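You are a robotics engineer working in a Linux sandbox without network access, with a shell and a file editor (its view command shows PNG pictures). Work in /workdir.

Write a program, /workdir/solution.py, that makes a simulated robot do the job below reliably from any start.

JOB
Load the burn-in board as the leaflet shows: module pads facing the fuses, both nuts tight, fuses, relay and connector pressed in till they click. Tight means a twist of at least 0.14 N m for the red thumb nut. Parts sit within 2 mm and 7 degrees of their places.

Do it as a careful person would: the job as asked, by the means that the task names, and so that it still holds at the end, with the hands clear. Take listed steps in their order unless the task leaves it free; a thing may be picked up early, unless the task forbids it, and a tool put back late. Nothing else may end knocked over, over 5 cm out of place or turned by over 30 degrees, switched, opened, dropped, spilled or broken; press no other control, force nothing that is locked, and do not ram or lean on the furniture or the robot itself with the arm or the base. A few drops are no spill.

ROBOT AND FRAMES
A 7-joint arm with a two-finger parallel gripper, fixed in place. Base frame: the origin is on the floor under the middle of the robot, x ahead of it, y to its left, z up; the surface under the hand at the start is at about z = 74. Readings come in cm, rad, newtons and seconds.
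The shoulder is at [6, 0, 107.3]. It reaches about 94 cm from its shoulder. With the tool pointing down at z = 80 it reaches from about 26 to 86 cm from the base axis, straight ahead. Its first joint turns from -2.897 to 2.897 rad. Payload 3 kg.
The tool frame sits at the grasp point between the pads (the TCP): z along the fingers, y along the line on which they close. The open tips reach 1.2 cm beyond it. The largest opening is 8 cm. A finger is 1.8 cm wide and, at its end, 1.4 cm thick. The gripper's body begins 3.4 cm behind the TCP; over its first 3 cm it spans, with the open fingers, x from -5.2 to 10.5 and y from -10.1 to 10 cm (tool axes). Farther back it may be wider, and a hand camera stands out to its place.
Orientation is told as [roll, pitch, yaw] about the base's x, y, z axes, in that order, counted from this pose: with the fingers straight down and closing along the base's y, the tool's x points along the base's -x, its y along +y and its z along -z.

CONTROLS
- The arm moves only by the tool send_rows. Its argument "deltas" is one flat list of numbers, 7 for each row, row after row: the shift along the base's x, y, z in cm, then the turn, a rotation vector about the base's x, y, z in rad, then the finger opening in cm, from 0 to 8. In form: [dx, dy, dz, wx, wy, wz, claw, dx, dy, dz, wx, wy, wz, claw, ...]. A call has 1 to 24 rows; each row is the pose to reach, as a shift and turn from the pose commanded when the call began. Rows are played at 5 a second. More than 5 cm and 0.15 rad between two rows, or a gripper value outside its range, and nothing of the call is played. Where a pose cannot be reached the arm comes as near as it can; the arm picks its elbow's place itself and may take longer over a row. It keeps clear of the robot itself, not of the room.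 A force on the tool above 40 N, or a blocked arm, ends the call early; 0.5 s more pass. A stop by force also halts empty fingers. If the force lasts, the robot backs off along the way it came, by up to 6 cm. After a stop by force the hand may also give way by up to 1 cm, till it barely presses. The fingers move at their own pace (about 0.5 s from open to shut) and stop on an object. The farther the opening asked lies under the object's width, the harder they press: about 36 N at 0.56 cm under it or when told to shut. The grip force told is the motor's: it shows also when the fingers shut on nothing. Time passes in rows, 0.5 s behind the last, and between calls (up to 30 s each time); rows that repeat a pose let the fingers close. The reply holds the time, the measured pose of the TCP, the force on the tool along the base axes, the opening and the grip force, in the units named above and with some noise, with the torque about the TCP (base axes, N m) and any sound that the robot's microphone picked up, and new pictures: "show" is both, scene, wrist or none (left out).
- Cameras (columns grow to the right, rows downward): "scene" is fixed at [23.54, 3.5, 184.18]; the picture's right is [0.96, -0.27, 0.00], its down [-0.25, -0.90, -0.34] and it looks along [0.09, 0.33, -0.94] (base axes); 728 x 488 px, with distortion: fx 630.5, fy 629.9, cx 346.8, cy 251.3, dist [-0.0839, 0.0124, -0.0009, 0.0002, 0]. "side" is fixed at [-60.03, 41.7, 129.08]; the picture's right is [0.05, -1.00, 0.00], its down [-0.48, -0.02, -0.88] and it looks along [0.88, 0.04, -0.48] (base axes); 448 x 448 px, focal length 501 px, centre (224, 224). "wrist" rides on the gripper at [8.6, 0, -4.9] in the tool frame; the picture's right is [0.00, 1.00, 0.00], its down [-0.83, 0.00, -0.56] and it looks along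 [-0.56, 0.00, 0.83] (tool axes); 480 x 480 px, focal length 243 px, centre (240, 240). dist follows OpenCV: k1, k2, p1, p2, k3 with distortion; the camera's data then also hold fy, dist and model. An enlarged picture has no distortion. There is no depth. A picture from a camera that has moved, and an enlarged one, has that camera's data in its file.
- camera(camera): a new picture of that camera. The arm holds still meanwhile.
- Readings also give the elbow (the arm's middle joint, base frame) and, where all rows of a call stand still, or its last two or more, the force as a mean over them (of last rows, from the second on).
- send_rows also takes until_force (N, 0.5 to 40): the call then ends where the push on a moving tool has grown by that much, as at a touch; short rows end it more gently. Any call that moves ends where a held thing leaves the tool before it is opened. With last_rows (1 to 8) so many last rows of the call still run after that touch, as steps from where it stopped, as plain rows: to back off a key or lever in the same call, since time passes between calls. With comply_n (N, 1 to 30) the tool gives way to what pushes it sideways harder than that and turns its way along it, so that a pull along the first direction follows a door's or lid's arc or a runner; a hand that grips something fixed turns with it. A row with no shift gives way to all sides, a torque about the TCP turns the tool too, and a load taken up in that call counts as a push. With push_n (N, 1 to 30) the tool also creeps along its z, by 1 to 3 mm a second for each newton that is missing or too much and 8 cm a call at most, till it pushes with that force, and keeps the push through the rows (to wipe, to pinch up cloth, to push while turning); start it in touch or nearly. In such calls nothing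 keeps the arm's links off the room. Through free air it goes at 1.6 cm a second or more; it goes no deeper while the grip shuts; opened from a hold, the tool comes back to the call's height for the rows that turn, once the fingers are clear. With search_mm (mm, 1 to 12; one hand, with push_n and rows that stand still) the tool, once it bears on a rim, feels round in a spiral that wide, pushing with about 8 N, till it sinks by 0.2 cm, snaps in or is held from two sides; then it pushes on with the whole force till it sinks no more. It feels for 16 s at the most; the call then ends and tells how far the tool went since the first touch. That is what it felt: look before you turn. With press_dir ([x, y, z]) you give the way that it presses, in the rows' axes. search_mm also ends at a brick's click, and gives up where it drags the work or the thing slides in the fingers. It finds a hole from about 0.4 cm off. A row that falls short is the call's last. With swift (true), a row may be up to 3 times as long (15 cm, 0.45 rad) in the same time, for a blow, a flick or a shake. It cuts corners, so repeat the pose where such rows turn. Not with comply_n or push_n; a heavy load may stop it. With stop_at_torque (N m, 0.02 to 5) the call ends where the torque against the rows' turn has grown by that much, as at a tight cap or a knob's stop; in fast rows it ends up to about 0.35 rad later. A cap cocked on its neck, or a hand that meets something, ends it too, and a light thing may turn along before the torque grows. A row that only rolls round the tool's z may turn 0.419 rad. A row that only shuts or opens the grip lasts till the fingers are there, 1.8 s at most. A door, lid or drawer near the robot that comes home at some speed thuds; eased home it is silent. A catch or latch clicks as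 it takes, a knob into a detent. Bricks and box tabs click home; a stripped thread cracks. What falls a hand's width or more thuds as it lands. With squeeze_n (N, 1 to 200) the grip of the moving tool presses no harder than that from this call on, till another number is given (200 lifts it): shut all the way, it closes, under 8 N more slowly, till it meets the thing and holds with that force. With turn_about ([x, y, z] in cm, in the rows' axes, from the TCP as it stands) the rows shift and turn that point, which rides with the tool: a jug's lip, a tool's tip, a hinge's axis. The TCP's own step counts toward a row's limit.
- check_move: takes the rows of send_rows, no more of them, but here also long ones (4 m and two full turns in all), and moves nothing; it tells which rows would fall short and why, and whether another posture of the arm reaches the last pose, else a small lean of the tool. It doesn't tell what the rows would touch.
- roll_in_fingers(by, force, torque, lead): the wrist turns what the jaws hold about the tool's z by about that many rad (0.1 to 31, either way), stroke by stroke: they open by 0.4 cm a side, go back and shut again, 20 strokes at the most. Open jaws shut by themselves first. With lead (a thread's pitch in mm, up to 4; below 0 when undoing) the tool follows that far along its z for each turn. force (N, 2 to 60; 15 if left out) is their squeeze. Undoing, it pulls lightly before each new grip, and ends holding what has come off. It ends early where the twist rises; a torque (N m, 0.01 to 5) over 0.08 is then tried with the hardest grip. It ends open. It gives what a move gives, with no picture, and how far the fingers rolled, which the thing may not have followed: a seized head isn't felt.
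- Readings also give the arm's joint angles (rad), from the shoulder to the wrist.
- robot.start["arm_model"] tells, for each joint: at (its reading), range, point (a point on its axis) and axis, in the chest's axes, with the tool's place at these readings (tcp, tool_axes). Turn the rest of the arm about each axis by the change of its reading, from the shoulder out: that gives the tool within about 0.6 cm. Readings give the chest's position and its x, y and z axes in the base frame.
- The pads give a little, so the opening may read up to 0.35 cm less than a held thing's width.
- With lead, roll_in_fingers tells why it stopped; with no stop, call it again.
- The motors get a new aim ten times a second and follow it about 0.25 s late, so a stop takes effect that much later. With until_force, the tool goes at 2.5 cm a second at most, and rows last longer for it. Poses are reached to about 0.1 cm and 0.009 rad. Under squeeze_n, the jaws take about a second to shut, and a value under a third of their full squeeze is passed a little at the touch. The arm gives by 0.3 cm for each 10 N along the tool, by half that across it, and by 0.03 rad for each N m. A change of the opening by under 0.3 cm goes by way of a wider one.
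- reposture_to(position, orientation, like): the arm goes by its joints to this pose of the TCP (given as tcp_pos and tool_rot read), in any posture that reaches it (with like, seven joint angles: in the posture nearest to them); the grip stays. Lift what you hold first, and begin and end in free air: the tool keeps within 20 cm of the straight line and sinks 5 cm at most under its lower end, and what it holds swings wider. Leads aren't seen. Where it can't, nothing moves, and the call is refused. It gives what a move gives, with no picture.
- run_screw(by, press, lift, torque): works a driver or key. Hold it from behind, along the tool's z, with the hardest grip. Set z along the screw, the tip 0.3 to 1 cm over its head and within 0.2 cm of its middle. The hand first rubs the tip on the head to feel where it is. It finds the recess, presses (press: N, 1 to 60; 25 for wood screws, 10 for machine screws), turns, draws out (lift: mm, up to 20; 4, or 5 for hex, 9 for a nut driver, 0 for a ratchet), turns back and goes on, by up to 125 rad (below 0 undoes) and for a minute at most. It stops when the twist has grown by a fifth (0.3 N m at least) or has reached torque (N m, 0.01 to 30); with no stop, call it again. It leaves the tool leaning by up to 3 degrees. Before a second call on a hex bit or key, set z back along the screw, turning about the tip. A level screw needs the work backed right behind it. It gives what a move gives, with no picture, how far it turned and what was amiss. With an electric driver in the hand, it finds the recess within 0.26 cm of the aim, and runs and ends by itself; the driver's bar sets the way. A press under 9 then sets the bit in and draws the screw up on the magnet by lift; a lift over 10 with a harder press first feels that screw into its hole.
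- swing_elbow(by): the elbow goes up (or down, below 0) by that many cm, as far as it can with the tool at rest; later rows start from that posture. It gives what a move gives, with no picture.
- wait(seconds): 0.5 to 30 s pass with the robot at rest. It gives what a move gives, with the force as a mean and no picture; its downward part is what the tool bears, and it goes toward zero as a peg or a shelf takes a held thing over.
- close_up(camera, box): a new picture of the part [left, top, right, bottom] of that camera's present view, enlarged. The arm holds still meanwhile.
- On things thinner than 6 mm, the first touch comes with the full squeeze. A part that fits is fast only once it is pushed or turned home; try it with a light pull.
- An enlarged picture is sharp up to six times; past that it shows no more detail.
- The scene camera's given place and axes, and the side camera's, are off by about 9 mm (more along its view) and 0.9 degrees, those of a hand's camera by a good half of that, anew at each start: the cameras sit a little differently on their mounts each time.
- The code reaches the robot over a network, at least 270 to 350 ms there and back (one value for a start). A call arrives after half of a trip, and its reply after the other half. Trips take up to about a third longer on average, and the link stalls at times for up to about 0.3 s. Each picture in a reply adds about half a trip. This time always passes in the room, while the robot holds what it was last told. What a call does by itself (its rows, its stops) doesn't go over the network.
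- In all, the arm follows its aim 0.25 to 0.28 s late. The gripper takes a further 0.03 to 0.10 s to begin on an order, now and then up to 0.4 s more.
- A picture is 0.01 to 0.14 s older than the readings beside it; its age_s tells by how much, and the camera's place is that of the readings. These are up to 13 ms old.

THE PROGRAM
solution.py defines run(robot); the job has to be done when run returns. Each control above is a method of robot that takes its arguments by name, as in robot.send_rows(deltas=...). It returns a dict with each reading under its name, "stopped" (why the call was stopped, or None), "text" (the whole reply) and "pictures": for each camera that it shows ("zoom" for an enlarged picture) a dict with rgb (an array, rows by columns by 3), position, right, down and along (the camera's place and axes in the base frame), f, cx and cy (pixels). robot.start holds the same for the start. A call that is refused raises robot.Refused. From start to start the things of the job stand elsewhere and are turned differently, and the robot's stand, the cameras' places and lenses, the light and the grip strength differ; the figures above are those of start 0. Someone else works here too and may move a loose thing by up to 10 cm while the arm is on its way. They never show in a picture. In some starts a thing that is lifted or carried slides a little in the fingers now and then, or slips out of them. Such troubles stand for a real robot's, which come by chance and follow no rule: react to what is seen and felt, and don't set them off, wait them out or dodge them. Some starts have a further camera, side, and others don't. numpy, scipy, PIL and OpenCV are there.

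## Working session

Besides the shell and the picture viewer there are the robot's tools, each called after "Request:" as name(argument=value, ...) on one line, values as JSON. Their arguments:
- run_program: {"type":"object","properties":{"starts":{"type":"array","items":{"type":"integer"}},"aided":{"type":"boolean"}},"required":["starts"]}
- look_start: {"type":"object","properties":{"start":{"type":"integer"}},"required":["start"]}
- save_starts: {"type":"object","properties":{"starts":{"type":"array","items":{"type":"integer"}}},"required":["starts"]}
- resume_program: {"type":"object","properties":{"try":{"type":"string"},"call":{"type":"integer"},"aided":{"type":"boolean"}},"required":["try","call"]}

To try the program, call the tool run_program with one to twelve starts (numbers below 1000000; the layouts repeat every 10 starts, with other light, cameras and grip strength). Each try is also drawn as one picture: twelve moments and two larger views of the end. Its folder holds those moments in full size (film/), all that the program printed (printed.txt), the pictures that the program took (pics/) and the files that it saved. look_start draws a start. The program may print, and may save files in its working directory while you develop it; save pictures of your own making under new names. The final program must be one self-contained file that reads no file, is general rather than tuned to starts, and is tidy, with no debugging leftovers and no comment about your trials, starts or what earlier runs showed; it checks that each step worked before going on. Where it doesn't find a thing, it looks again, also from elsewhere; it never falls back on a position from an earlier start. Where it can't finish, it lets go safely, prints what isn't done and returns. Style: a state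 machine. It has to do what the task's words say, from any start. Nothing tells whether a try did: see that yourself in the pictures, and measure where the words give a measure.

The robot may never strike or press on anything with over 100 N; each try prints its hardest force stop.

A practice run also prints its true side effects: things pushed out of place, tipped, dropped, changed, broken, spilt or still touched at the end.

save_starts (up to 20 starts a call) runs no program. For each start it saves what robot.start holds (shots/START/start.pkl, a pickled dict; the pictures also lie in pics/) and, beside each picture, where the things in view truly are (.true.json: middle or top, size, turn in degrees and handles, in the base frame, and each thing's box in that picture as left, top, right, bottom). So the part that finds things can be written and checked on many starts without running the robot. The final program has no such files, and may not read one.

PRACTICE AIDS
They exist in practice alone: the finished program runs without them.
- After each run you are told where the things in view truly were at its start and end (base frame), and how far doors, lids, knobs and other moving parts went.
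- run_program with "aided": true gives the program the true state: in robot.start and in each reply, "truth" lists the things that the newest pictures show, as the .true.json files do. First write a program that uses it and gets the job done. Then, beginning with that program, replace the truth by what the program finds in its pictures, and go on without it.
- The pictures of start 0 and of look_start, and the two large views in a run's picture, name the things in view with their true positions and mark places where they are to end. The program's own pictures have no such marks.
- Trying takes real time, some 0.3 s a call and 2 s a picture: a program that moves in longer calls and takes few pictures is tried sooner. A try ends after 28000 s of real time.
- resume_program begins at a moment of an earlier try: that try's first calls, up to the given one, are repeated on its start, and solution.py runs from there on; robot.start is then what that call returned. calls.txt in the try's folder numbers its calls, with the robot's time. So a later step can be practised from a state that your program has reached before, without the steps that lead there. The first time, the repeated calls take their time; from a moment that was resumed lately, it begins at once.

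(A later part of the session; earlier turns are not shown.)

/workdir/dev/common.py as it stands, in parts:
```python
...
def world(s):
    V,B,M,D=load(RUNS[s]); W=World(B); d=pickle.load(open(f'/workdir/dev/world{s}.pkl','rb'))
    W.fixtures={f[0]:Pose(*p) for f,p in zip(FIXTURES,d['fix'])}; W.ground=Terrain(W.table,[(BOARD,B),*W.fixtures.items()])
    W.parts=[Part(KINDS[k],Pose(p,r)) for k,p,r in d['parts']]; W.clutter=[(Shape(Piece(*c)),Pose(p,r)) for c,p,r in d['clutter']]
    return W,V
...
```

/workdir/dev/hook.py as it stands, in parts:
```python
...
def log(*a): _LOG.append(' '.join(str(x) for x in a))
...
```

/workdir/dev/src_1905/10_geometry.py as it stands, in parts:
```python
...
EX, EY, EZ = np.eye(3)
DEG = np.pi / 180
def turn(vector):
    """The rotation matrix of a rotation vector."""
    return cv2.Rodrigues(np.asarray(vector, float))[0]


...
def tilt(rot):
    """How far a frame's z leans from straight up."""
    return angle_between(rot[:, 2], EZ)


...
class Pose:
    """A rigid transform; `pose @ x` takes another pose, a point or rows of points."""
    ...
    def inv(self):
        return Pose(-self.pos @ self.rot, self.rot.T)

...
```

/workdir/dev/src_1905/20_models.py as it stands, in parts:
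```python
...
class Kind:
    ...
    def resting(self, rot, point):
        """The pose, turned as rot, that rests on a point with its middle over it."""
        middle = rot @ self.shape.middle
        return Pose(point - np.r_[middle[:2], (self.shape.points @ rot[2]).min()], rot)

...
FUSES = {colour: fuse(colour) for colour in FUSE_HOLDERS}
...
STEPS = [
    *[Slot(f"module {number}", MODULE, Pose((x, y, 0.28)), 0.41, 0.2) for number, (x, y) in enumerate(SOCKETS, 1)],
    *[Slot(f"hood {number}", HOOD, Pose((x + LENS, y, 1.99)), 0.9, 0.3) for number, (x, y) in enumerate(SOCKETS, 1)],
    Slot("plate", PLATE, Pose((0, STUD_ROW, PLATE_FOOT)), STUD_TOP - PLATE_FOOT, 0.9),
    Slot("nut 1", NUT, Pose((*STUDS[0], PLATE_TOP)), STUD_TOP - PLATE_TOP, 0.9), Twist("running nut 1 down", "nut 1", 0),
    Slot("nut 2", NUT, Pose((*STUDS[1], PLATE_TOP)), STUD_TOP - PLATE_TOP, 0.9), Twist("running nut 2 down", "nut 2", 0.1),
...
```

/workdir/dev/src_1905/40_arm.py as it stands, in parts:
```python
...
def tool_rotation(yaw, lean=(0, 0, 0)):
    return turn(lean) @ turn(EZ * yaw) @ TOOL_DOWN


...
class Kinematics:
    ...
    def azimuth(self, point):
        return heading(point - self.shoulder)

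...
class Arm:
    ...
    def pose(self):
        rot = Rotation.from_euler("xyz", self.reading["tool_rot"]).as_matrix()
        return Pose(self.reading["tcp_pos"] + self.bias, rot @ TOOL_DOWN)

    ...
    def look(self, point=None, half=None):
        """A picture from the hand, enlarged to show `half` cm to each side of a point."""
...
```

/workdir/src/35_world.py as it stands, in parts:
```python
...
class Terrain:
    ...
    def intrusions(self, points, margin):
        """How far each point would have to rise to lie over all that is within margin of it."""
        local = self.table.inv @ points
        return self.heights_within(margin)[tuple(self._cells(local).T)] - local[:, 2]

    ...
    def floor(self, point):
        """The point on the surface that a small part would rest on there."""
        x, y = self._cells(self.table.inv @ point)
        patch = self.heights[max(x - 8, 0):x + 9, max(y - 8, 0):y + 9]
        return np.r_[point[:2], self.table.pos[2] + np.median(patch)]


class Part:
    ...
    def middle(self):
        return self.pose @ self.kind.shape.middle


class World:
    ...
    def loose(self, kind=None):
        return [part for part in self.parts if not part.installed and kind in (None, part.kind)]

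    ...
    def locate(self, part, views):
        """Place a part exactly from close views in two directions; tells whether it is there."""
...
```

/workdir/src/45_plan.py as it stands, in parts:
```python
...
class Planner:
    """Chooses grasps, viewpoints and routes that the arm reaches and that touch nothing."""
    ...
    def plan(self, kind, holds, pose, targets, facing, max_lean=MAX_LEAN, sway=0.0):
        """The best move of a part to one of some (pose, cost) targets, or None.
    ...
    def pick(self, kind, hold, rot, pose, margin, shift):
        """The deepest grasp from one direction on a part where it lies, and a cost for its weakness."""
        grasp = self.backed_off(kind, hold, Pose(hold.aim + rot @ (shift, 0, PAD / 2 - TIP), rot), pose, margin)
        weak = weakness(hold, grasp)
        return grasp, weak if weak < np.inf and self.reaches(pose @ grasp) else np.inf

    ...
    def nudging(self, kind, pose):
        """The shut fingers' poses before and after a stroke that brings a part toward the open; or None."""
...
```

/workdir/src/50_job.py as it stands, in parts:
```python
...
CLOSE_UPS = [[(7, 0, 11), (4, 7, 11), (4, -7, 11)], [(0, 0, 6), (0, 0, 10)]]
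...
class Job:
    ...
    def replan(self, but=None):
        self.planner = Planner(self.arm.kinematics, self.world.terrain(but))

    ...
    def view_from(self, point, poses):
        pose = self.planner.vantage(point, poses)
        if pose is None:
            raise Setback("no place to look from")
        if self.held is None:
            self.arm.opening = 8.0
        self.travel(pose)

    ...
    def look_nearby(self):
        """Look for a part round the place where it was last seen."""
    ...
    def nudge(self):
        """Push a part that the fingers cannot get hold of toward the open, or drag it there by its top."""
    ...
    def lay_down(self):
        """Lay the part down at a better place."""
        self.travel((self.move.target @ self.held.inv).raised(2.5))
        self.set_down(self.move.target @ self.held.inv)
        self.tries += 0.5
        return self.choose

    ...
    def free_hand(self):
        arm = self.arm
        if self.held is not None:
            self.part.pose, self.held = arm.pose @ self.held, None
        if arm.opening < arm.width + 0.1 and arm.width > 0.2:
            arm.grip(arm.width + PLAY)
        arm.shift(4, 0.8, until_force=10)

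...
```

```bash
cd /workdir && sed -n 316,360p src/50_job.py && cat src/45_plan.py
```

```text
        arm.line(self.taken_at, 0.5, until_force=8)
        for _ in range(3):
            arm.play([arm.aim.nudged(twist) for twist in twists], push_n=5, press_dir=DOWNWARD)
            self.check(arm.shift(0.7, 0.3))
            self.check(arm.play([arm.aim.nudged(twist) for twist in twists]))
            for _ in range(2):
                arm.shift(-1.2, 0.3, until_force=6)
                self.check(arm.shift(0.7, 0.3))
                if not self.overloaded():
                    self.check(arm.shift(2.0, 0.7))
                    self.move = self.move._replace(target=part.kind.resting(part.pose.rot, self.planner.spots()[0]))
                    return self.lay_down
            arm.shift(-1.2, 0.3, until_force=6)
        self.let_go()
        raise Setback("the part is caught on something")

    def lay_down(self):
        """Lay the part down at a better place."""
        self.travel((self.move.target @ self.held.inv).raised(2.5))
        self.set_down(self.move.target @ self.held.inv)
        self.tries += 0.5
        return self.choose

    def look_in_hand(self, guesses=None, spread=HELD_SPREAD):
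        """See how the part sits in the fingers, where it may have slid down; gives the picture."""
        arm, part = self.arm, self.part
        down = unit(EZ - arm.pose.rot[2])
        guesses = guesses or [self.held.shifted(down * slide) for slide in (0, 0.3, 0.6, 0.9)]
        view = arm.look(arm.pose @ self.held @ part.kind.shape.middle, max(part.kind.shape.radius + 1, 5.5))
        part.pose = view.tool @ self.held
        if not self.world.locate_in_hand(part, view, [view.tool @ guess for guess in guesses], spread):
            raise Setback("the part does not sit well in the fingers")
        self.held = view.tool.inv @ part.pose
        return view

    def set_down(self, goal):
        """Lower the held part till it touches, about at a pose of the tool, and let it go."""
        arm = self.arm
        if not arm.line(arm.aim.nudged(arm.pose.step_to(goal.raised(0.5))), 0.5, until_force=3):
            arm.settle(goal.raised(0.5), 0.15)
            arm.shift(-1.5, 0.1, until_force=2)
        self.let_go()

    def let_go(self):
        arm = self.arm


# ------------------------------------------------------------------------------------ planning

PLAY = 0.7  # how much wider than a part the fingers open
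MAX_LEAN = 62 * DEG
STAGING_MIDDLE, STAGING_HALF = (0, -3), (48, 14)  # the part of the table to lay things down on
HAND = np.concatenate([
    Shape(box("", 0, 0, 4.0, 20.4, -5.0, -3.4), box("", 0, 0, 6.4, 20.6, -10, -5.0), box("", -4.4, 0, 2.4, 7, -8.4, -4.5),
          box("", 6, 0, 7, 3, -10, -8), rod("", 0, 0, 10, -26, -10)).surface(1.0),
    CAMERA @ Shape(box("", 0, 0.58, 2.5, 2.75, -3.6, -0.9)).surface(0.7)])
WRIST = unit(Shape(box("", 0, 0, 2, 2, -1, 1)).surface(0.5)) * 7

# Ways to bear on a hold: the room kept round the fingers, their shift along the tool's x, and a cost.
STANCES = [(margin, shift, extra + 0.6 * abs(shift))
           for margin, extra in ((0.35, 0), (0.15, 1), (0.1, 2.5)) for shift in (0, 0.3, -0.3, 0.6, -0.6, 0.9, -0.9)]

# The tool's pose in the part's frame, what it bears on, and where the part is to go.
Move = namedtuple("Move", "grasp hold target cost")


@lru_cache(maxsize=None)
def finger_points(*widths):
    return np.concatenate([fingers(width).surface(0.3) for width in widths])


@lru_cache(maxsize=32)
def approaches(holds):
    """All the pairs of a hold and a tool orientation, in the part's frame, that closes on it."""
    pairs = [(hold, turn(hold.axis * angle) @ np.c_[hold.across, closing, np.cross(hold.across, closing)])
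             for hold in holds for closing in (hold.axis, -hold.axis) for angle in np.arange(0, 360, 3) * DEG]
    return [hold for hold, _ in pairs], np.array([rot for _, rot in pairs])


def hand_margin(finger_margin):
    return 0.8 if finger_margin > 0.1 else 0.3


def weakness(hold, grasp):
    """A cost for the pads bearing on too little of the part."""
    cover = hold.cover(grasp)
    if hold.strip:
        return np.inf if cover < 0.55 else 0
    return np.inf if cover * hold.area < 0.08 else max(0.35 / (cover * hold.area) - 0.5, 0)


class Planner:
    """Chooses grasps, viewpoints and routes that the arm reaches and that touch nothing."""

    def __init__(self, kinematics, terrain):
        self.kinematics, self.terrain = kinematics, terrain
        self.solved = {}

    def joints(self, tool):
        """The joint angles that reach a tool pose with the wrist clear of everything, or None."""
        key = (*np.round(tool.pos / 1.5), *np.round(tool.rot[:, 1:].ravel() * 30))
        if key not in self.solved:
            joints = self.kinematics.solve(tool)
            if joints is not None and self.terrain.intrusion(WRIST + self.kinematics.forward(joints)[1][4], 2) > 0:
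                joints = None
            self.solved[key] = joints
        return self.solved[key]

    def reaches(self, tool):
        """Whether the arm can come straight down to a pose."""
        return all(self.joints(tool.raised(height)) is not None for height in (0, 4.5, 9))

    def headroom(self, tool, margin, cargo=()):
        """How far the hand, at any opening, and what it carries stay over the things below."""
        points = np.concatenate([HAND, finger_points(0, 3, 6, 8)[::3], np.reshape(cargo, (-1, 3))])
        return -self.terrain.intrusion(tool @ points, margin)

    def vantage(self, point, poses):
        """The first of some poses that is free and in reach, swung about a point as far as needed."""
        axis = unit(np.cross(point - self.kinematics.shoulder, EZ)) * np.sign(self.kinematics.distance(point) - 45)
        for yaw in (0, 0.7, -0.7, 1.5, -1.5, 2.3, -2.3, np.pi):
            for lean in (0, 10, 20, 30, 42):
                for pose in poses:
                    pose = pose.swung(turn(axis * lean * DEG) @ turn(EZ * yaw), point)
                    if self.headroom(pose, 0.8) > 1.5 and self.joints(pose) is not None:
                        return pose
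        return None

    def havens(self, tool):
        """Upright poses high in the open, the nearest to a tool pose first."""
        places = [self.terrain.table @ (x, -6, 32) for x in (-30, 0, 30)]
        return [Pose(place, tool_rotation(self.kinematics.azimuth(place) + TWIST_MIDDLE + twist))
                for place in sorted(places, key=lambda place: np.linalg.norm(place - tool.pos)) for twist in (0, 1.5, -1.5)]

    def backed_off(self, kind, hold, grasp, pose, margin):
        """A grasp drawn up along the pads till the hand is clear with the part at a pose."""
        tool = pose @ grasp
        lift = max(self.terrain.intrusion(tool @ finger_points(hold.width, hold.width + PLAY), margin) + kind.clearance,
                   self.terrain.intrusion(tool @ HAND, hand_margin(margin)) + 0.4, 0)
        up = pose.rot[2] - grasp.rot[:, 1] * (pose.rot[2] @ grasp.rot[:, 1])
        return grasp.shifted(up * lift / (up @ up))

    def astride(self, kind, pose):
        """Whether a hollow round part stands astride a ridge, where it may be caught."""
        points = pose @ kind.shape.surface(0.2)
        sunk = points[self.terrain.intrusions(points, 0.1) > 0.1, :2] if kind.round and tilt(pose.rot) < 0.4 else []
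        return any(np.linalg.norm(a - b) > 1.35 for a, b in product(sunk, sunk))

    def options(self, holds, pose, targets, facing, max_lean):
        """(cost, approach, target, stance) numbers for a move, cheapest first, before any check for room."""
        holds, rots = approaches(holds)
        ups = np.array([target.rot[2] for target, _ in targets])
        shoulder = self.kinematics.shoulder
        homeward = np.array([unit((shoulder - target.pos) * (1, 1, 0)) @ target.rot for target, _ in targets])
        pick = np.arccos(np.clip(-rots[:, :, 2] @ pose.rot[2], -1, 1))[:, None]
        place = np.arccos(np.clip(-rots[:, :, 2] @ ups.T, -1, 1))
        averted = np.linalg.norm(facing) - rots[:, :, 0] @ (facing @ pose.rot)
        costs = (np.array([hold.cost for hold in holds]) + 0.15 * averted)[:, None]
        costs = costs + pick + 1.3 * place + 0.1 * (1 - rots[:, :, 0] @ homeward.T) + [cost for _, cost in targets]
        costs[(pick > MAX_LEAN) | (place > max_lean)] = np.inf
        costs = costs[..., None] + [stance[2] for stance in STANCES]
        order = np.flatnonzero(np.isfinite(costs))
        order = order[np.argsort(costs.flat[order])]
        return zip(costs.flat[order], *np.unravel_index(order, costs.shape))

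    def plan(self, kind, holds, pose, targets, facing, max_lean=MAX_LEAN, sway=0.0):
        """The best move of a part to one of some (pose, cost) targets, or None.

        `facing` is the direction in which the tool's x had best point at the pick; the longer, the more that counts.
        """
        options = self.options(holds, pose, targets, facing, max_lean)
        holds, rots = approaches(holds)
        best, picks = None, {}
        for cost, approach, number, stance in options:
            limit = best.cost - 0.05 if best else np.inf
            if cost >= limit:
                break
            hold, target = holds[approach], targets[number][0]
            if (approach, stance) not in picks:
                picks[approach, stance] = self.pick(kind, hold, rots[approach], pose, *STANCES[stance][:2])
            grasp, weak = picks[approach, stance]
            if cost + weak >= limit:
                continue
            pointing = (target @ grasp).rot[:, 2]
            ease = np.clip(angle_between(pointing, -EZ) - 30 * DEG, 0, sway)
            if ease:
                target = kind.swayed(target, turn(unit(np.cross(pointing, -EZ)) * ease))
            grasp = self.backed_off(kind, hold, grasp, target, 0.15)
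            cost += weakness(hold, grasp)
            if cost < limit and self.reaches(target @ grasp):
                least = self.backed_off(kind, hold, grasp, pose, min(STANCES[stance][0], 0.15))
                if least.step_to(grasp)[:3] @ pose.rot[2] > -0.02:
                    best = Move(grasp, hold, target, cost)
        return best

    def pick(self, kind, hold, rot, pose, margin, shift):
        """The deepest grasp from one direction on a part where it lies, and a cost for its weakness."""
        grasp = self.backed_off(kind, hold, Pose(hold.aim + rot @ (shift, 0, PAD / 2 - TIP), rot), pose, margin)
        weak = weakness(hold, grasp)
        return grasp, weak if weak < np.inf and self.reaches(pose @ grasp) else np.inf

    def pinching(self, kind, pose, seat):
        """The move that takes a flat fuse by its top end, to be set in once it is swung upright; or None."""
        grasp = min((same @ PINCH for same in kind.symmetries), key=lambda grasp: (pose @ grasp).rot[2, 2])
        tool, hold = pose @ grasp, kind.holds[0]
        if angle_between(tool.rot[:, 2], -EZ) > 0.2 or not self.reaches(tool):
            return None
        if np.linalg.norm(self.backed_off(kind, hold, grasp, pose, 0.2).pos - grasp.pos) > 0.08:
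            return None
        swung = align(grasp.rot[:, 2], -EZ) @ grasp.rot
        return Move(grasp, hold, min((seat @ same for same in kind.symmetries),
                                     key=lambda target: target.rot @ swung[:, 0] @ seat.rot[:, 1]), 0)

    def spots(self):
        """A few places on the table, roomy and in easy reach, to lay a part down on."""
        table, step = self.terrain.table, 5
        room = cv2.distanceTransform(np.uint8(self.terrain.heights < 0.05), cv2.DIST_L2, 3)[::step, ::step]
        flat = np.moveaxis(np.indices(room.shape), 0, -1) * step * Terrain.CELL + Terrain.CORNER
        points = table @ np.dstack([flat, np.zeros(room.shape)])
        reach = np.linalg.norm((points - self.kinematics.shoulder)[..., :2], axis=-1)
        merit = np.minimum(room * Terrain.CELL, 5.5) - 0.08 * np.abs(reach - 50) - 0.01 * np.abs(flat[..., 0])
        merit[(np.abs(flat - STAGING_MIDDLE) > STAGING_HALF).any(-1) | (room * Terrain.CELL < 3)] = -np.inf
        spots = []
        while len(spots) < 3 and merit.max() > -np.inf:
            best = np.unravel_index(merit.argmax(), merit.shape)
            spots.append(points[best])
            merit[np.linalg.norm(flat - flat[best], axis=-1) < 12] = -np.inf
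        return spots

    def staging(self, kind, pose, facing):
        """A move that rests a part as usual in the open, or else lays it so that this can follow."""
        table, spots = self.terrain.table, self.spots()
        holds = kind.holds + kind.spare_holds + (() if kind.round and abs(pose.rot[2, 2]) > 0.9 else kind.rough_holds(pose))
        for rest in kind.rests[:1] + sorted(kind.rests[1:], key=tilt):
            for spot in spots:
                # A lying part is best taken with its top away from the robot, and a fuse the other way round.
                top = unit((spot - self.kinematics.shoulder) * (1, 1, 0)) * (-1 if kind in FUSES.values() else 1)
                staged = [kind.resting(table.rot @ turn(EZ * yaw) @ rest, spot) for yaw in kind.yaws(rest, 30 * DEG)]
                targets = [(place @ same, (1 - place.rot[:, 2] @ top) * (1 if kind in FUSES.values() else 3))
                           for place in staged for same in kind.symmetries]
                move = self.plan(kind, holds, pose, targets, facing, sway=kind.sway)
                if move:
                    return move
        return None

    def slides(self, kind, pose, way):
        """(merit, length) for the pushes one way that a part can follow; the merit is the level room at their end."""
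        terrain, middle = self.terrain, pose @ kind.shape.middle
        points = middle + 0.8 * (pose @ kind.points - middle)
        caught = max(terrain.intrusion(points, 0), 0)
        ring = np.array([turn(EZ * yaw)[0] for yaw in np.arange(0, 360, 15) * DEG])
        under = np.concatenate([ring * kind.shape.radius * share for share in (0.3, 0.8)])
        around = np.concatenate([ring * (kind.shape.radius + room) for room in (0, 0.7, 1.4, 2.1)])
        for length in np.arange(0.5, 12, 0.5):
            end = terrain.floor(middle + way * length)
            if terrain.intrusion(points + way * length, 0) > caught + 0.2:
                break
            if length > 1 and (terrain.table.inv @ end)[1] > TABLE_FRONT + 5:
                uneven = np.mean(np.abs(terrain.intrusions(end + under, 0)) > 0.15)
                yield np.mean(terrain.intrusions(end + around, 0) < 0.15) - uneven - 0.03 * length, length

    def skimming(self, tool):
        """How far the shut fingers have to rise from a pose to be clear."""
        return max(self.terrain.intrusion(tool @ finger_points(0), 0.1) + 0.12,
                   self.terrain.intrusion(tool @ HAND, 0.4) + 0.4, 0)

    def push_starts(self, kind, pose, way):
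        """(cost, pose) for the shut fingers behind a part, and how far over that they would still catch it."""
        points, middle = pose @ kind.points, pose @ kind.shape.middle
        low, top = (points[:, 2].min() + middle[2]) / 2 - 0.2, points[:, 2].max()
        for quarter, askew, lean in product(range(4), (0, 0.4, -0.4), (0, 0.35, -0.35)):
            rot = tool_rotation(heading(way) + quarter * np.pi / 2 + askew) @ turn(EY * lean)
            tips = finger_points(0) @ rot.T
            tips = tips[tips[:, 2] < tips[:, 2].min() + top - low]
            back = ((middle - points) @ way).max() + 0.3 + (tips @ way).max()
            for aside in (0, 0.3, -0.3, 0.6, -0.6):
                start = Pose(np.r_[middle[:2], low - tips[:, 2].min()] - way * back + np.cross(EZ, way) * aside, rot)
                slack = top - 0.25 - low - 0.8 * abs(lean)
                if self.skimming(start) < slack:
                    yield 0.2 * (abs(askew) + abs(aside) + abs(lean)), start, slack

    def drag_starts(self, kind, pose):
        """Likewise for the shut fingers on top of a flat part, which they can draw along any way."""
        points = pose @ kind.points
        face = points[points[:, 2] > points[:, 2].max() - 0.08]
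        for yaw, x, y in product(np.arange(0, 360, 30) * DEG, *[(0, 0.4, -0.4, 0.8, -0.8)] * 2):
            start = Pose(face.mean(0) + (x, y, TIP), tool_rotation(yaw))
            if np.ptp(points[:, 2]) < 0.7 and not self.skimming(start):
                yield 0.3 + 0.2 * np.hypot(x, y), start, 0.01

    def nudging(self, kind, pose):
        """The shut fingers' poses before and after a stroke that brings a part toward the open; or None."""
        ways = [turn(EZ * yaw) @ self.terrain.table.rot[:, 0] for yaw in np.arange(0, 360, 15) * DEG]
        best, stroke = -np.inf, None
        slides = [(sorted(self.slides(kind, pose, way), reverse=True), way) for way in ways]
        drags = sorted(self.drag_starts(kind, pose), key=lambda drag: drag[0])[:24]
        for ends, way in sorted((slide for slide in slides if slide[0]), key=lambda slide: -slide[0][0][0]):
            for cost, start, slack in [*self.push_starts(kind, pose, way), *drags] if ends[0][0] > best + 0.05 else ():
                lifts = [self.skimming(start.shifted(way * run)) for run in np.arange(0, 12.5, 0.5)]
                for merit, length in ends:
                    lift = max(lifts[:int(2 * length) + 2])
                    poses = start.raised(lift), start.raised(lift).shifted(way * (length + 0.3))
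                    if lift < slack and merit - cost - 0.2 * lift > best and all(map(self.reaches, poses)):
                        best, stroke = merit - cost - 0.2 * lift, poses
        return stroke

    def route(self, start, goal, cargo):
        """Waypoints between two: up as far as needed, across clear of the leaflet and the arm's base, and down."""
        table, shoulder, found = self.terrain.table, self.kinematics.shoulder, []
        middle = Waypoint(*((a + b) / 2 for a, b in zip(start, goal)))
        depth = (table.inv @ middle.pos)[1]
        least = min(40, np.linalg.norm(start.pos - goal.pos))
        # A leaning tool is set upright on a long way, or the wrist might flip and the elbow drift.
        winding = np.linalg.norm(start.lean) + np.linalg.norm(goal.lean) > 0.6 and (
            least > 15 or np.linalg.norm(start.lean - goal.lean) > 0.5)
        for shift in {0, np.clip(depth + 2, 0, 12), np.clip(depth + 12, 0, 25)}:
            place = middle.pos - shift * table.rot[:, 1]
            place += unit((place - shoulder) * (1, 1, 0)) * max(least - self.kinematics.distance(place), 0)
            upright = winding and self.kinematics.distance(place) < 72
            via = middle._replace(pos=place, lean=middle.lean * (not upright))
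            path = [start, via, goal] if upright or not np.allclose(place, middle.pos) else [start, goal]
            needed = [(pose.pos[2], 1.2 - self.headroom(pose, 2, cargo)) for pose in rows_through(path)]
            cruise = max((z + lift for z, lift in needed if lift > 0), default=0)
            path = [start, *(point.at_least(cruise) for point in path), goal]
            found.append((len(rows_through(path)), shift, path))
        return min(found)[2]
```

```bash
cd /workdir && cat src/40_arm.py
```

```text
# ----------------------------------------------------------------------------------------- arm

TOOL_DOWN, DOWNWARD = np.diag([-1.0, 1.0, -1.0]), [0, 0, -1]
CAMERA = Pose((8.6, 0, -4.96), np.array([(0, 1, 0), (-0.8268, 0, -0.5625), (-0.5625, 0, 0.8268)]).T)
CAMERA_FOCAL, CAMERA_SIZE = 242.6, 480
ROW_SHIFT, ROW_TURN, ROW_ROLL, ROWS_A_CALL = 4.5, 0.14, 0.41, 20
TWIST_MIDDLE = 0.785  # the middle of the last joint's range, as a yaw counted from the arm's own heading


def tool_rotation(yaw, lean=(0, 0, 0)):
    return turn(lean) @ turn(EZ * yaw) @ TOOL_DOWN


def lean_and_yaw(rot):
    lean = align(-EZ, rot[:, 2])
    return turn_vector(lean), heading((lean.T @ rot @ TOOL_DOWN)[:, 0])


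def nearest_turn(angle, near):
    return near + (angle - near + np.pi) % (2 * np.pi) - np.pi


class Waypoint(namedtuple("Waypoint", "pos lean yaw")):
    """A tool pose whose yaw keeps count of whole turns, so that the last joint stays in its range."""

    def at_least(self, z):
        return self._replace(pos=np.r_[self.pos[:2], max(self.pos[2], z)])


def rows_through(waypoints):
    """Poses a row apart along straight lines between waypoints, with a pause at each."""
    poses = []
    for start, end in zip(waypoints, waypoints[1:]):
        shift, lean, yaw = (b - a for a, b in zip(start, end))
        count = int(np.ceil(max(np.linalg.norm(shift) / ROW_SHIFT, (np.linalg.norm(lean) + abs(yaw)) / ROW_TURN) - 1e-3))
        poses += [Pose(start.pos + shift * t, tool_rotation(start.yaw + yaw * t, start.lean + lean * t))
                  for t in np.minimum(np.arange(1, count + 2) / max(count, 1), 1)] if count else []
    return poses


class Kinematics:
    """The arm's joints, to tell beforehand whether and how a pose can be reached."""

    def __init__(self, start):
        model = start["arm_model"]
        chest = Pose(start["chest position"], np.array(start["chest axes"]).T)
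        self.zero, self.limits = np.array(model["at"]), np.array(model["range"])
        self.points, self.axes = chest @ model["point"], unit(np.array(model["axis"]) @ chest.rot.T)
        self.tool = chest @ Pose(model["tcp"], np.array(model["tool_axes"]).T)
        self.shoulder = self.points[0]

    def forward(self, joints):
        """The tool's pose, and a point on and the direction of each joint's axis."""
        moved, points, axes = Pose(), [], []
        for angle, point, axis in zip(joints - self.zero, self.points, self.axes):
            points.append(moved @ point)
            axes.append(moved.rot @ axis)
            rot = turn(axis * angle)
            moved = moved @ Pose(point - rot @ point, rot)
        return moved @ self.tool, np.array(points), np.array(axes)

    def azimuth(self, point):
        return heading(point - self.shoulder)

    def distance(self, point):
        return float(np.linalg.norm((point - self.shoulder)[:2]))

    def solve(self, pose):
        """Joint angles for a pose, clear of the limits and in the arm's usual posture; or None."""
        azimuth = self.azimuth(pose.pos - 20 * pose.rot[:, 2])
        twist = nearest_turn(lean_and_yaw(pose.rot)[1] - azimuth, TWIST_MIDDLE)
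        low, high = self.limits[:, 0] + 0.1, self.limits[:, 1] - 0.1
        low[[2, 4]], high[[2, 4]] = (-0.6, -1.4), (0.6, 1.4)
        joints = np.clip([azimuth, 0.5, 0, 2.0, 0, 0.6, -twist], low, high)
        weight = np.array([1, 1, 1, 30, 30, 30])
        for _ in range(25):
            tool, points, axes = self.forward(joints)
            error = tool.step_to(pose) * weight
            if np.linalg.norm(error) < 0.05:
                return joints
            ease = np.array([1, 1, 0.3, 1, 1, 1, 1]) * np.where((joints <= low) | (joints >= high), 0.05, 1)
            slopes = np.c_[np.cross(axes, tool.pos - points), axes].T * weight[:, None] * ease
            step = ease * (slopes.T @ np.linalg.solve(slopes @ slopes.T + 2 * np.eye(6), error))
            joints = np.clip(joints + step / max(1, np.abs(step).max() / 0.4), low, high)
        return None


class Arm:
    """Moves and pictures, in absolute poses."""

    def __init__(self, robot):
        self.robot = robot
        self.reading = robot.start
        self.kinematics = Kinematics(robot.start)
        self.mount, self.gain = Pose(), 1.0
        self.bias, self.biases = np.zeros(3), []
        self.aim = self.pose
        self.opening = min(self.width, 8.0)
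        self.snapped = False  # whether a catch has been heard to take

    @property
    def pose(self):
        rot = Rotation.from_euler("xyz", self.reading["tool_rot"]).as_matrix()
        return Pose(self.reading["tcp_pos"] + self.bias, rot @ TOOL_DOWN)

    @property
    def joints(self):
        return np.array(self.reading["joint angles"])

    @property
    def width(self):
        return self.reading["width"]

    @property
    def force(self):
        return np.array(self.reading.get("mean force", self.reading["ft_force"]))

    @property
    def twist(self):
        return self.reading["ft_torque"][2]

    def call(self, control, **arguments):
        """Run a control that leaves the tool at a place of its own choosing."""
        self.reading = getattr(self.robot, control)(**arguments)
        self.aim = self.pose
        self.snapped |= any(sound in str(self.reading.get("heard")) for sound in ("snap", "click"))
        return self.reading

    def play(self, poses, **options):
        """Send poses as rows; gives the reason for a stop, or None."""
        while poses:
            rows, poses = poses[:ROWS_A_CALL], poses[ROWS_A_CALL:]
            deltas = [float(value) for pose in rows for value in (*self.aim.step_to(pose), self.opening)]
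            stopped = self.call("send_rows", deltas=deltas, **options)["stopped"]
            if stopped and "left the tool" in stopped and self.opening > 0:
                # The part was let go on purpose, so the move goes on from the nearest row.
                gaps = [np.linalg.norm(self.aim.step_to(pose) * (1, 1, 1, 30, 30, 30)) for pose in rows]
                poses = rows[np.argmin(gaps):] + poses
            elif stopped:
                return stopped
            elif "push_n" not in options:
                self.aim = rows[-1]
        return None

    def line(self, goal, pace=ROW_SHIFT, **options):
        """Go straight from the commanded pose to a goal, by `pace` cm a row."""
        step = self.aim.step_to(goal)
        count = int(max(np.linalg.norm(step[:3]) / pace, np.linalg.norm(step[3:]) / ROW_TURN)) + 1
        return self.play([self.aim.nudged(step * row / count) for row in range(1, count + 1)], **options)

    def shift(self, height, pace=ROW_SHIFT, **options):
        return self.line(self.aim.raised(height), pace, **options)

    def through(self, waypoints):
        """Go through free air by way of waypoints."""
        stopped = self.play(rows_through(waypoints))
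        lag = self.aim.step_to(self.pose)
        self.aim = self.aim.nudged(lag * (0.3 if np.linalg.norm(lag[:3]) < 1 else 1))
        return stopped

    def waypoint(self, pose, joints):
        """A pose as a waypoint, with the yaw on the turn that these joint angles give it."""
        lean, yaw = lean_and_yaw(pose.rot)
        return Waypoint(pose.pos, lean, nearest_turn(yaw, self.kinematics.azimuth(pose.pos) - joints[6]))

    def rear(self, height):
        """Lift the tool, by a swing about the shoulder where the wrist is at its end."""
        kinematics, top = self.kinematics, self.pose.pos[2] + height
        stopped = self.shift(height)
        if stopped or self.pose.pos[2] > top - 1:
            return stopped
        self.aim = self.pose
        axis = unit(np.cross(self.aim.pos - kinematics.shoulder, EZ))
        angle = (top - self.aim.pos[2]) / kinematics.distance(self.aim.pos)
        return self.line(self.aim.swung(turn(axis * angle), kinematics.shoulder), until_force=8)

    def reposture(self, goals):
        """Go by the joints to the first goal that the arm finds a way to in its usual posture; gives a stop's reason."""
        for goal in goals:
            joints, angles = self.kinematics.solve(goal), Rotation.from_matrix(goal.rot @ TOOL_DOWN).as_euler("xyz")
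            if joints is not None:
                with suppress(self.robot.Refused):
                    return self.call("reposture_to", position=(goal.pos - self.bias).tolist(),
                                     orientation=angles.tolist(), like=joints.tolist())["stopped"]
        return None

    def settle(self, goal, tolerance, tries=4):
        """Work off the joints' stiction until the tool stands over the goal."""
        for _ in range(tries):
            error = self.pose.step_to(goal)
            twisted = np.linalg.norm(error[3:]) > 0.009
            if np.linalg.norm(error[:2]) < tolerance and abs(error[2]) < 3 * tolerance and not twisted:
                break
            self.play([self.aim.nudged(error * np.repeat([0.7, 0.7 * twisted], 3))])

    def roll(self, angle, opening, shift=None, pace=ROW_ROLL, **options):
        """Shift, set the fingers and then turn the tool about the vertical; gives the reason for a stop, or None."""
        rows = [] if shift is None else [(*shift, 0, 0, 0, self.opening)]
        shift = np.zeros(3) if shift is None else shift
        rows += [(*shift, 0, 0, yaw, opening) for yaw in np.linspace(0, angle, int(abs(angle) / pace) + 2)]
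        start, self.opening = self.aim, opening
        if not self.call("send_rows", deltas=[float(value) for row in rows for value in row], **options)["stopped"]:
            self.aim = start.nudged(np.array(rows[-1][:6]))
        return self.reading["stopped"]

    def grip(self, opening, **options):
        self.opening = float(np.clip(opening, 0, 8))
        return self.play([self.aim], **options)

    def bear_down(self, force, **options):
        """Push straight down with a force for a while."""
        return self.play([self.aim] * 5, push_n=force, press_dir=DOWNWARD, **options)

    def look(self, point=None, half=None):
        """A picture from the hand, enlarged to show `half` cm to each side of a point."""
        if point is None:
            picture = self.robot.camera(camera="wrist")["pictures"]["wrist"]
        else:
            local = (self.pose @ CAMERA @ self.mount).inv @ point
            scale = CAMERA_FOCAL / max(local[2], 3.0)
            size = np.clip(half * scale, CAMERA_SIZE / 12, CAMERA_SIZE / 2)
            middle = np.clip(CAMERA_SIZE / 2 + local[:2] * scale, size, CAMERA_SIZE - size)
            corners = [float(value) for value in (*(middle - size), *(middle + size))]
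            picture = self.robot.close_up(camera="wrist", box=corners)["pictures"]["zoom"]
        view = View(picture, self.mount, self.gain)
        view.tool = view.told @ CAMERA.inv
        view.blockers = [(fingers(self.width), view.tool)]
        # The tool's reading is a little off from the camera's, by which all things are placed.
        self.biases.append(view.tool.pos - self.reading["tcp_pos"])
        self.bias = np.median(self.biases, axis=0)
        return view
```

```bash
cd /workdir && cat > dev/x_drag.py <<'EOF'
def locate_now(job):
    part,arm=job.part,job.arm
    rot,radius=tool_rotation(arm.kinematics.azimuth(part.middle)),part.kind.shape.radius
    job.replan(); views=[]
    for offsets in CLOSE_UPS:
        job.view_from(part.middle,[Pose(part.middle-rot@(at+EZ*(radius-1.5)),rot) for at in offsets]); views.append(arm.look(part.middle,radius+2))
    ok=job.world.locate(part,views); job.replan(but=part); return ok
def one_drag(job,kind,tag):
    B=job.world.board
    job.part=job.world.loose(kind)[0]; ok=locate_now(job); before=job.part.middle.copy(); log('   DRAG',tag,'from',(B.inv@before).round(2),ok,'tilt',round(tilt(job.part.pose.rot)/DEG))
    st=job.planner.nudging(kind,job.part.pose)
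    if not st: log('   DRAG no stroke'); return
    log('   DRAG planned',((st[1].pos-st[0].pos)@B.rot).round(2))
    job.nudge(); job.look_nearby(); job.part=job.world.loose(kind)[0]; ok=locate_now(job)
    log('   DRAG moved',((job.part.middle-before)@B.rot).round(2),ok)
def stress(job):
    Planner.push_starts=lambda *a:()
    B=job.world.board; kinds=list(FUSES.values())
    for kind,spot in zip(kinds,[(0,-6.5),(9,-6),(-9,-6)]):
        try:
            job.slot=[s for s in STEPS if getattr(s,'kind',None) is kind][0]
            one_drag(job,kind,'table')
            part=job.part; job.replan(but=part)
            place=job.world.ground.floor(B@(*SPOT(job,spot),0))
            rest=part.pose.rot; targets=[(kind.resting(turn(EZ*y)@rest,place),0) for y in np.arange(0,360,30)*DEG]
            job.move=job.planner.plan(kind,kind.holds+kind.spare_holds,part.pose,targets,job.arm.aim.rot[:,0])
            if not job.move: log('   DRAG no move to the pcb'); continue
            job.onward=job.lay_down; job.pick(); job.lay_down()
            one_drag(job,kind,'pcb')
        except Setback as e: log('   SETBACK',e); job.free_hand()
def SPOT(job,near):
    g=job.world.ground; B=job.world.board; best=None
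    ring=np.array([turn(EZ*y)[0]*r for y in np.arange(0,360,30)*DEG for r in (.5,1.2,1.9)])
    for x in np.arange(-12,12.1,.5):
        for y in np.arange(-7,7.1,.5):
            if np.abs(g.intrusions(B@(x,y,0)+ring,0)).max()<.12:
                d=np.hypot(x-near[0],y-near[1])
                if best is None or d<best[0]: best=(d,x,y)
    log('   spot',best); return best[1:]
def STOP(job,name):
    if name=='choose': _S['state']='stress'; stress(job); return True
def print(*a): log('   >',*a)
EOF
python3 dev/build.py dev/x_drag.py && sed -n 1,120p src/35_world.py
```

```text
# --------------------------------------------------------------------------------------- world

TABLE_COLOUR = np.array([128, 143, 150])
# The rounds of a search for parts: the kinds, how many of their rests, the freedoms of the fit and the least merit.
SEARCHES = [([PLATE], 1, FREE, 0.3), (KINDS, 1, SLIDING, 0.62), (KINDS, None, SLIDING, 0.5),
            ([MODULE], 1, SLIDING, 0.35), (KINDS, None, ROCKING, 0.35)]


def white_balance(view, board):
    """The gains that give the table before and behind the board its usual colour."""
    spots = np.array([(x, y, -BOARD_HEIGHT) for x in range(-12, 13) for y in (-16, -14, -12, 11, 13)])
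    return TABLE_COLOUR / np.maximum(np.median(view.sample(view.project(board @ spots)[None])[0], axis=0), 30)


class Terrain:
    """How high the things stand over each spot of the table."""

    CELL = 0.1
    CORNER, SIZE = np.array([-75, -35]), np.array([1500, 800])

    def __init__(self, table, things, heights=None):
        self.table = table
        self.heights = np.zeros(self.SIZE, np.float32) if heights is None else heights.copy()
        self.widened = {}
        for shape, pose in things:
            self._add(shape, table.inv @ pose)

    def _cells(self, points):
        return np.clip(np.round((points[..., :2] - self.CORNER) / self.CELL).astype(int), 0, self.SIZE - 1)

    def _add(self, shape, pose):
        for index, corners in enumerate(shape.corners):
            cells = self._cells(pose @ corners)
            (x0, y0), (x1, y1) = cells.min(0), cells.max(0) + 1
            spots = np.moveaxis(np.mgrid[x0:x1, y0:y1], 0, -1) * self.CELL + self.CORNER
            origins = pose.inv @ np.concatenate([spots, np.full((*spots.shape[:2], 1), 100)], -1)
            patch = self.heights[x0:x1, y0:y1]
            np.maximum(patch, 100 - shape.entry(index, origins, -pose.rot[2]), out=patch)

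    def heights_within(self, margin):
        if margin not in self.widened:
            size = 2 * round(margin / self.CELL) + 1
            around = cv2.getStructuringElement(cv2.MORPH_ELLIPSE if margin < 1 else cv2.MORPH_RECT, (size, size))
            self.widened[margin] = cv2.dilate(self.heights, around)
        return self.widened[margin]

    def intrusions(self, points, margin):
        """How far each point would have to rise to lie over all that is within margin of it."""
        local = self.table.inv @ points
        return self.heights_within(margin)[tuple(self._cells(local).T)] - local[:, 2]

    def intrusion(self, points, margin):
        return float(self.intrusions(points, margin).max())

    def floor(self, point):
        """The point on the surface that a small part would rest on there."""
        x, y = self._cells(self.table.inv @ point)
        patch = self.heights[max(x - 8, 0):x + 9, max(y - 8, 0):y + 9]
        return np.r_[point[:2], self.table.pos[2] + np.median(patch)]


class Part:
    """One of the parts: where it is, whether it is set in, and how often it has given trouble."""

    def __init__(self, kind, pose):
        self.kind, self.pose = kind, pose
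        self.installed, self.troubles = False, 0

    @property
    def middle(self):
        return self.pose @ self.kind.shape.middle


class World:
    """All that is known to be on the table."""

    def __init__(self, board):
        self.board = self.laid_board = board
        self.table = board.raised(-BOARD_HEIGHT)
        self.fixtures = {shape: board @ usual for shape, _, usual in FIXTURES}
        self.clutter, self.parts, self.refuted = [], [], []
        self.ground = self.lay_ground()

    def lay_ground(self):
        self.laid_board = self.board
        installed = [(part.kind.shape, part.pose) for part in self.parts if part.installed]
        return Terrain(self.table, [(BOARD, self.board), *self.fixtures.items(), *installed])

    def install(self, part):
        part.installed = True
        self.ground = self.lay_ground()

    def things(self, but=None):
        parts = [(part.kind.shape, part.pose) for part in self.parts if part is not but]
        return [(BOARD, self.board), *self.fixtures.items(), *parts]

    def terrain(self, but=None):
        parts = [(part.kind.shape, part.pose) for part in self.loose() if part is not but]
        return Terrain(self.table, parts + self.clutter, self.ground.heights)

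    def loose(self, kind=None):
        return [part for part in self.parts if not part.installed and kind in (None, part.kind)]

    def on_board(self, part):
        return BOARD.distance((self.board.inv @ part.middle * (1, 1, 0))[None])[0] < 0.3

    def missing(self, kind):
        return max(kind.count - sum(part.kind is kind for part in self.parts), 0)

    def admit(self, part):
        """Take a part into the list, in the stead of any loose one that was thought to be there."""
        self.parts = [old for old in self.parts if old.installed or not (old is part or self.overlap(part, old))] + [part]

    def move_board(self, board):
        """Take a new pose for the board, and for all that is set into it."""
        for part in self.parts:
            if part.installed:
                part.pose = board @ self.board.inv @ part.pose
        self.board = board
        if np.abs(self.laid_board.step_to(board) * (1, 1, 1, 10, 10, 10)).max() > 0.08:
```

Request:
run_program(starts=[20,43])

```text
start 20: the program ran to its end; ended at 233 s after 147 calls; force stops 0; side effects: none; picture: runs/051_start20/film.png
truly, at the start (base frame, cm): camera module middle [-0.7, 50.8, 75.3], turned -158.0 degrees; lens hood middle [20.2, 34.3, 74.9], turned -172.0 degrees; camera module middle [25.2, 73.0, 75.3], turned 90.0 degrees; lens hood middle [26.8, 29.6, 74.9], turned 61.0 degrees; camera module middle [23.3, 62.5, 75.8], turned -45.0 degrees; lens hood middle [4.3, 57.1, 75.4], turned 162.0 degrees; camera module middle [15.9, 77.6, 75.3], turned 144.0 degrees; lens hood middle [11.6, 37.1, 74.9], turned 1.0 degrees; camera module middle [4.3, 47.3, 75.3], turned 174.0 degrees; lens hood middle [-5.2, 57.4, 74.9], turned -19.0 degrees;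 camera module middle [13.0, 55.0, 75.8], turned -174.0 degrees; lens hood middle [29.1, 24.3, 74.9], turned -103.0 degrees; hold-down plate middle [56.6, 27.2, 76.5], turned -45.0 degrees; red thumb nut middle [40.2, 51.3, 74.7], turned 122.0 degrees; red thumb nut middle [44.5, 13.0, 75.2], turned -146.0 degrees; purple blade fuse middle [57.7, 12.9, 74.8], turned -38.0 degrees
truly, at the end (base frame, cm): camera module middle [-0.7, 50.8, 75.3], turned -158.0 degrees; lens hood middle [20.2, 34.3, 74.9], turned -172.0 degrees; camera module middle [25.2, 73.0, 75.3], turned 90.0 degrees; lens hood middle [26.8, 29.6, 74.9], turned 61.0 degrees; camera module middle [23.3, 62.5, 75.8], turned -45.0 degrees; lens hood middle [4.3, 57.1, 75.4], turned 162.0 degrees; camera module middle [15.9, 77.6, 75.3], turned 144.0 degrees; lens hood middle [11.6, 37.1, 74.9], turned 1.0 degrees; camera module middle [4.3, 47.3, 75.3], turned 174.0 degrees; lens hood middle [-5.2, 57.4, 74.9], turned -19.0 degrees; camera module middle [13.0, 55.0, 75.8], turned -174.0 degrees; lens hood middle [29.1, 24.3, 74.9], turned -103.0 degrees; hold-down plate middle [56.6, 27.2, 76.5], turned -45.0 degrees; red thumb nut middle [40.2, 51.3, 74.7], turned 122.0 degrees; red thumb nut middle [44.5, 13.0, 75.2], turned -145.0 degrees; purple blade fuse middle [27.9, 41.6, 75.7], turned 52.0 degrees

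start 43: the program ran to its end; ended at 270 s after 161 calls; force stops 0; side effects: none; picture: runs/051_start43/film.png
truly, at the start (base frame, cm): camera module middle [78.7, 5.9, 75.3], turned 63.0 degrees; lens hood middle [59.1, -4.5, 75.4], turned -13.0 degrees; camera module middle [63.6, -8.8, 75.8], turned 86.0 degrees; lens hood middle [52.1, -0.2, 74.9], turned -16.0 degrees; camera module middle [72.1, 13.1, 75.3], turned 140.0 degrees; lens hood middle [58.6, 9.4, 74.9], turned -86.0 degrees; camera module middle [45.0, -6.1, 75.3], turned 144.0 degrees; lens hood middle [81.5, -1.5, 74.9], turned 3.0 degrees; camera module middle [86.4, -11.5, 75.3], turned -85.0 degrees; lens hood middle [39.0, -11.7, 74.9], turned 65.0 degrees; camera module middle [41.9, -15.3, 75.3], turned -132.0 degrees; lens hood middle [68.4, -24.1, 74.7], turned -37.0 degrees; hold-down plate middle [25.9, -58.6, 76.0], turned -31.0 degrees; red thumb nut middle [38.5, -50.4, 75.2], turned -144.0 degrees; red thumb nut middle [34.2, -23.5, 74.7], turned -89.0 degrees; purple blade fuse middle [36.5, -19.6, 74.3], turned -37.0 degrees
truly, at the end (base frame, cm): camera module middle [78.7, 5.9, 75.3], turned 63.0 degrees; lens hood middle [59.1, -4.5, 75.4], turned -13.0 degrees; camera module middle [63.6, -8.8, 75.8], turned 86.0 degrees; lens hood middle [52.1, -0.2, 74.9], turned -16.0 degrees; camera module middle [72.1, 13.1, 75.3], turned 140.0 degrees; lens hood middle [58.6, 9.4, 74.9], turned -86.0 degrees; camera module middle [45.0, -6.1, 75.3], turned 144.0 degrees; lens hood middle [81.5, -1.5, 74.9], turned 3.0 degrees; camera module middle [86.4, -11.5, 75.3], turned -85.0 degrees; lens hood middle [39.0, -11.7, 74.9], turned 65.0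 degrees; camera module middle [41.9, -15.3, 75.3], turned -132.0 degrees; lens hood middle [68.4, -24.1, 74.7], turned -37.0 degrees; hold-down plate middle [25.9, -58.6, 76.0], turned -31.0 degrees; red thumb nut middle [38.5, -50.4, 75.2], turned -144.0 degrees; red thumb nut middle [34.2, -23.5, 74.7], turned -89.0 degrees; purple blade fuse middle [48.3, -20.8, 75.7], turned 52.0 degrees
```

```bash
cd /workdir && for r in runs/051_*; do echo $r; grep -E 'DRAG|SETBACK|spot|Trace|Error' $r/log.txt; done; awk '/== nudge/{c++} c==1' runs/051_start20/log.txt | head -24 | cut -c1-220
```

```text
runs/051_start20
   DRAG table from [39.72 -3.11 -0.69] True tilt 90
   DRAG planned [-0.   1.8  0. ]
   DRAG moved [0.   0.05 0.  ] True
   spot (np.float64(3.0), np.float64(0.0), np.float64(-3.5))
   DRAG pcb from [-0.08 -3.43  0.23] True tilt 90
   DRAG planned [-1.74 -0.47  0.  ]
   DRAG moved [-1.56 -0.42  0.  ] True
   DRAG table from [14.21 12.47 -1.19] True tilt 90
   DRAG planned [-1.8 -0.   0. ]
   DRAG moved [-1.46 -0.04  0.  ] True
   spot (np.float64(3.0), np.float64(9.0), np.float64(-3.0))
   DRAG no move to the pcb
   DRAG table from [ -9.77 -12.83  -1.19] True tilt 90
   DRAG planned [1.8 0.  0. ]
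   DRAG moved [ 1.59 -0.11  0.  ] True
   spot (np.float64(2.692582403567252), np.float64(-8.0), np.float64(-3.5))
   DRAG pcb from [-8.05 -3.43  0.23] True tilt 90
   DRAG planned [-1.8 -0.   0. ]
   DRAG moved [-1.64 -0.06  0.  ] True
runs/051_start43
   DRAG table from [  6.03 -13.23  -1.19] True tilt 90
   DRAG planned [-1.56  0.9   0.  ]
   DRAG moved [-1.37  0.72  0.  ] True
   spot (np.float64(3.0), np.float64(0.0), np.float64(-3.5))
   DRAG pcb from [ 0.06 -3.69  0.23] True tilt 90
   DRAG planned [-1.74 -0.46  0.  ]
   DRAG moved [-1.45 -0.38  0.  ] True
   DRAG table from [16.6   0.02 -0.39] True tilt 98
   DRAG no stroke
   spot (np.float64(3.0), np.float64(9.0), np.float64(-3.0))
   DRAG pcb from [ 8.97 -2.91  0.23] True tilt 90
   DRAG planned [2.43 1.4  0.  ]
   DRAG moved [2.28 1.19 0.  ] True
   DRAG table from [ 27.08 -15.26  -0.74] True tilt 90
   DRAG no stroke
   spot (np.float64(2.692582403567252), np.float64(-8.0), np.float64(-3.5))
   DRAG pcb from [-8.05 -3.42  0.23] True tilt 90
   DRAG planned [-4.15  1.12  0.  ]
   DRAG moved [-3.98  1.01  0.  ] True
== nudge @37 purple fuse w55
   38 t58 r3 [0.04, -0.37, -0.45] yaw -0.2  -> [39.81, -3.35, 4.79] F [-0.4, -0.3, 0.5] w 0.0  
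   39 t59 r2 [-0.01, -0.02, -1.51]  -> [39.84, -3.36, 3.27] F [0.6, 0.2, -0.7] w 0.0  
   40 t60 r1 [-0.05, -0.05, -0.02]  -> [39.75, -3.47, 3.26] F [0.1, -1.2, 0.8] w 0.0  
   41 t62 r5 [0.0, 0.0, -2.22] {'until_force': 4} -> [39.74, -3.48, 0.95] F [-0.2, 0.6, 0.2] w 0.0  
   42 t63 r2 [0.0, 0.0, -0.26] {'until_force': 3} -> [39.75, -3.48, 0.77] F [0.6, 0.7, -0.1] w 0.0  
   43 t65 r5 [0.0, 0.0, 0.0] {'push_n': 3, 'press_dir': [0, 0, -1]} -> [39.74, -3.46, 0.72] F [-0.5, -0.6, 2.9] w 0.0  
   44 t66 r5 [-0.0, 1.8, 0.0] {'until_force': 7} -> [39.72, -3.05, 0.74] F [0.6, 0.3, 2.2] w 0.0 stopped in row 3: TOUCH 
   45 t68 r3 [0.0, -0.3, 4.0]  -> [39.65, -3.4, 4.64] F [0.4, -0.1, 0.0] w 0.0  
== look_nearby @45 purple fuse w69
   46 t70 r6 [-0.04, 0.62, 22.34] yaw 0.2  -> [39.7, -2.61, 26.84] F [-0.8, 0.8, -0.3] w 8.01  
   47 pic 24
   48 pic 25
   49 t73 r6 [3.66, 5.69, -16.84]  -> [43.43, 3.0, 10.05] F [-0.2, -0.9, -0.5] w 8.01  
   50 pic 26
   51 t75 r3 [-3.62, -6.01, -4.97]  -> [39.69, -3.13, 5.07] F [0.4, -0.4, -1.0] w 8.01  
   52 pic 27
   DRAG moved [0.   0.05 0.  ] True
   spot (np.float64(3.0), np.float64(0.0), np.float64(-3.5))
== pick @52 purple fuse w77
   53 t79 r8 [-0.0, -0.02, -2.09] yaw -0.9  -> [39.69, -3.01, 3.08] F [-1.0, 0.1, -0.9] w 2.64  
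   54 t80 r2 [0.01, -0.02, -1.51]  -> [39.74, -3.1, 1.5] F [-0.3, 0.1, 0.1] w 2.64  
   55 t81 r2 [0.0, 0.0, -0.86] {'until_force': 4} -> [39.76, -3.0, 0.69] F [0.1, -0.7, -0.6] w 2.64  
   56 t82 r2 [0.0, 0.0, -0.4] {'until_force': 3} -> [39.74, -3.09, 0.31] F [-0.1, -0.6, 0.3] w 2.64  
```

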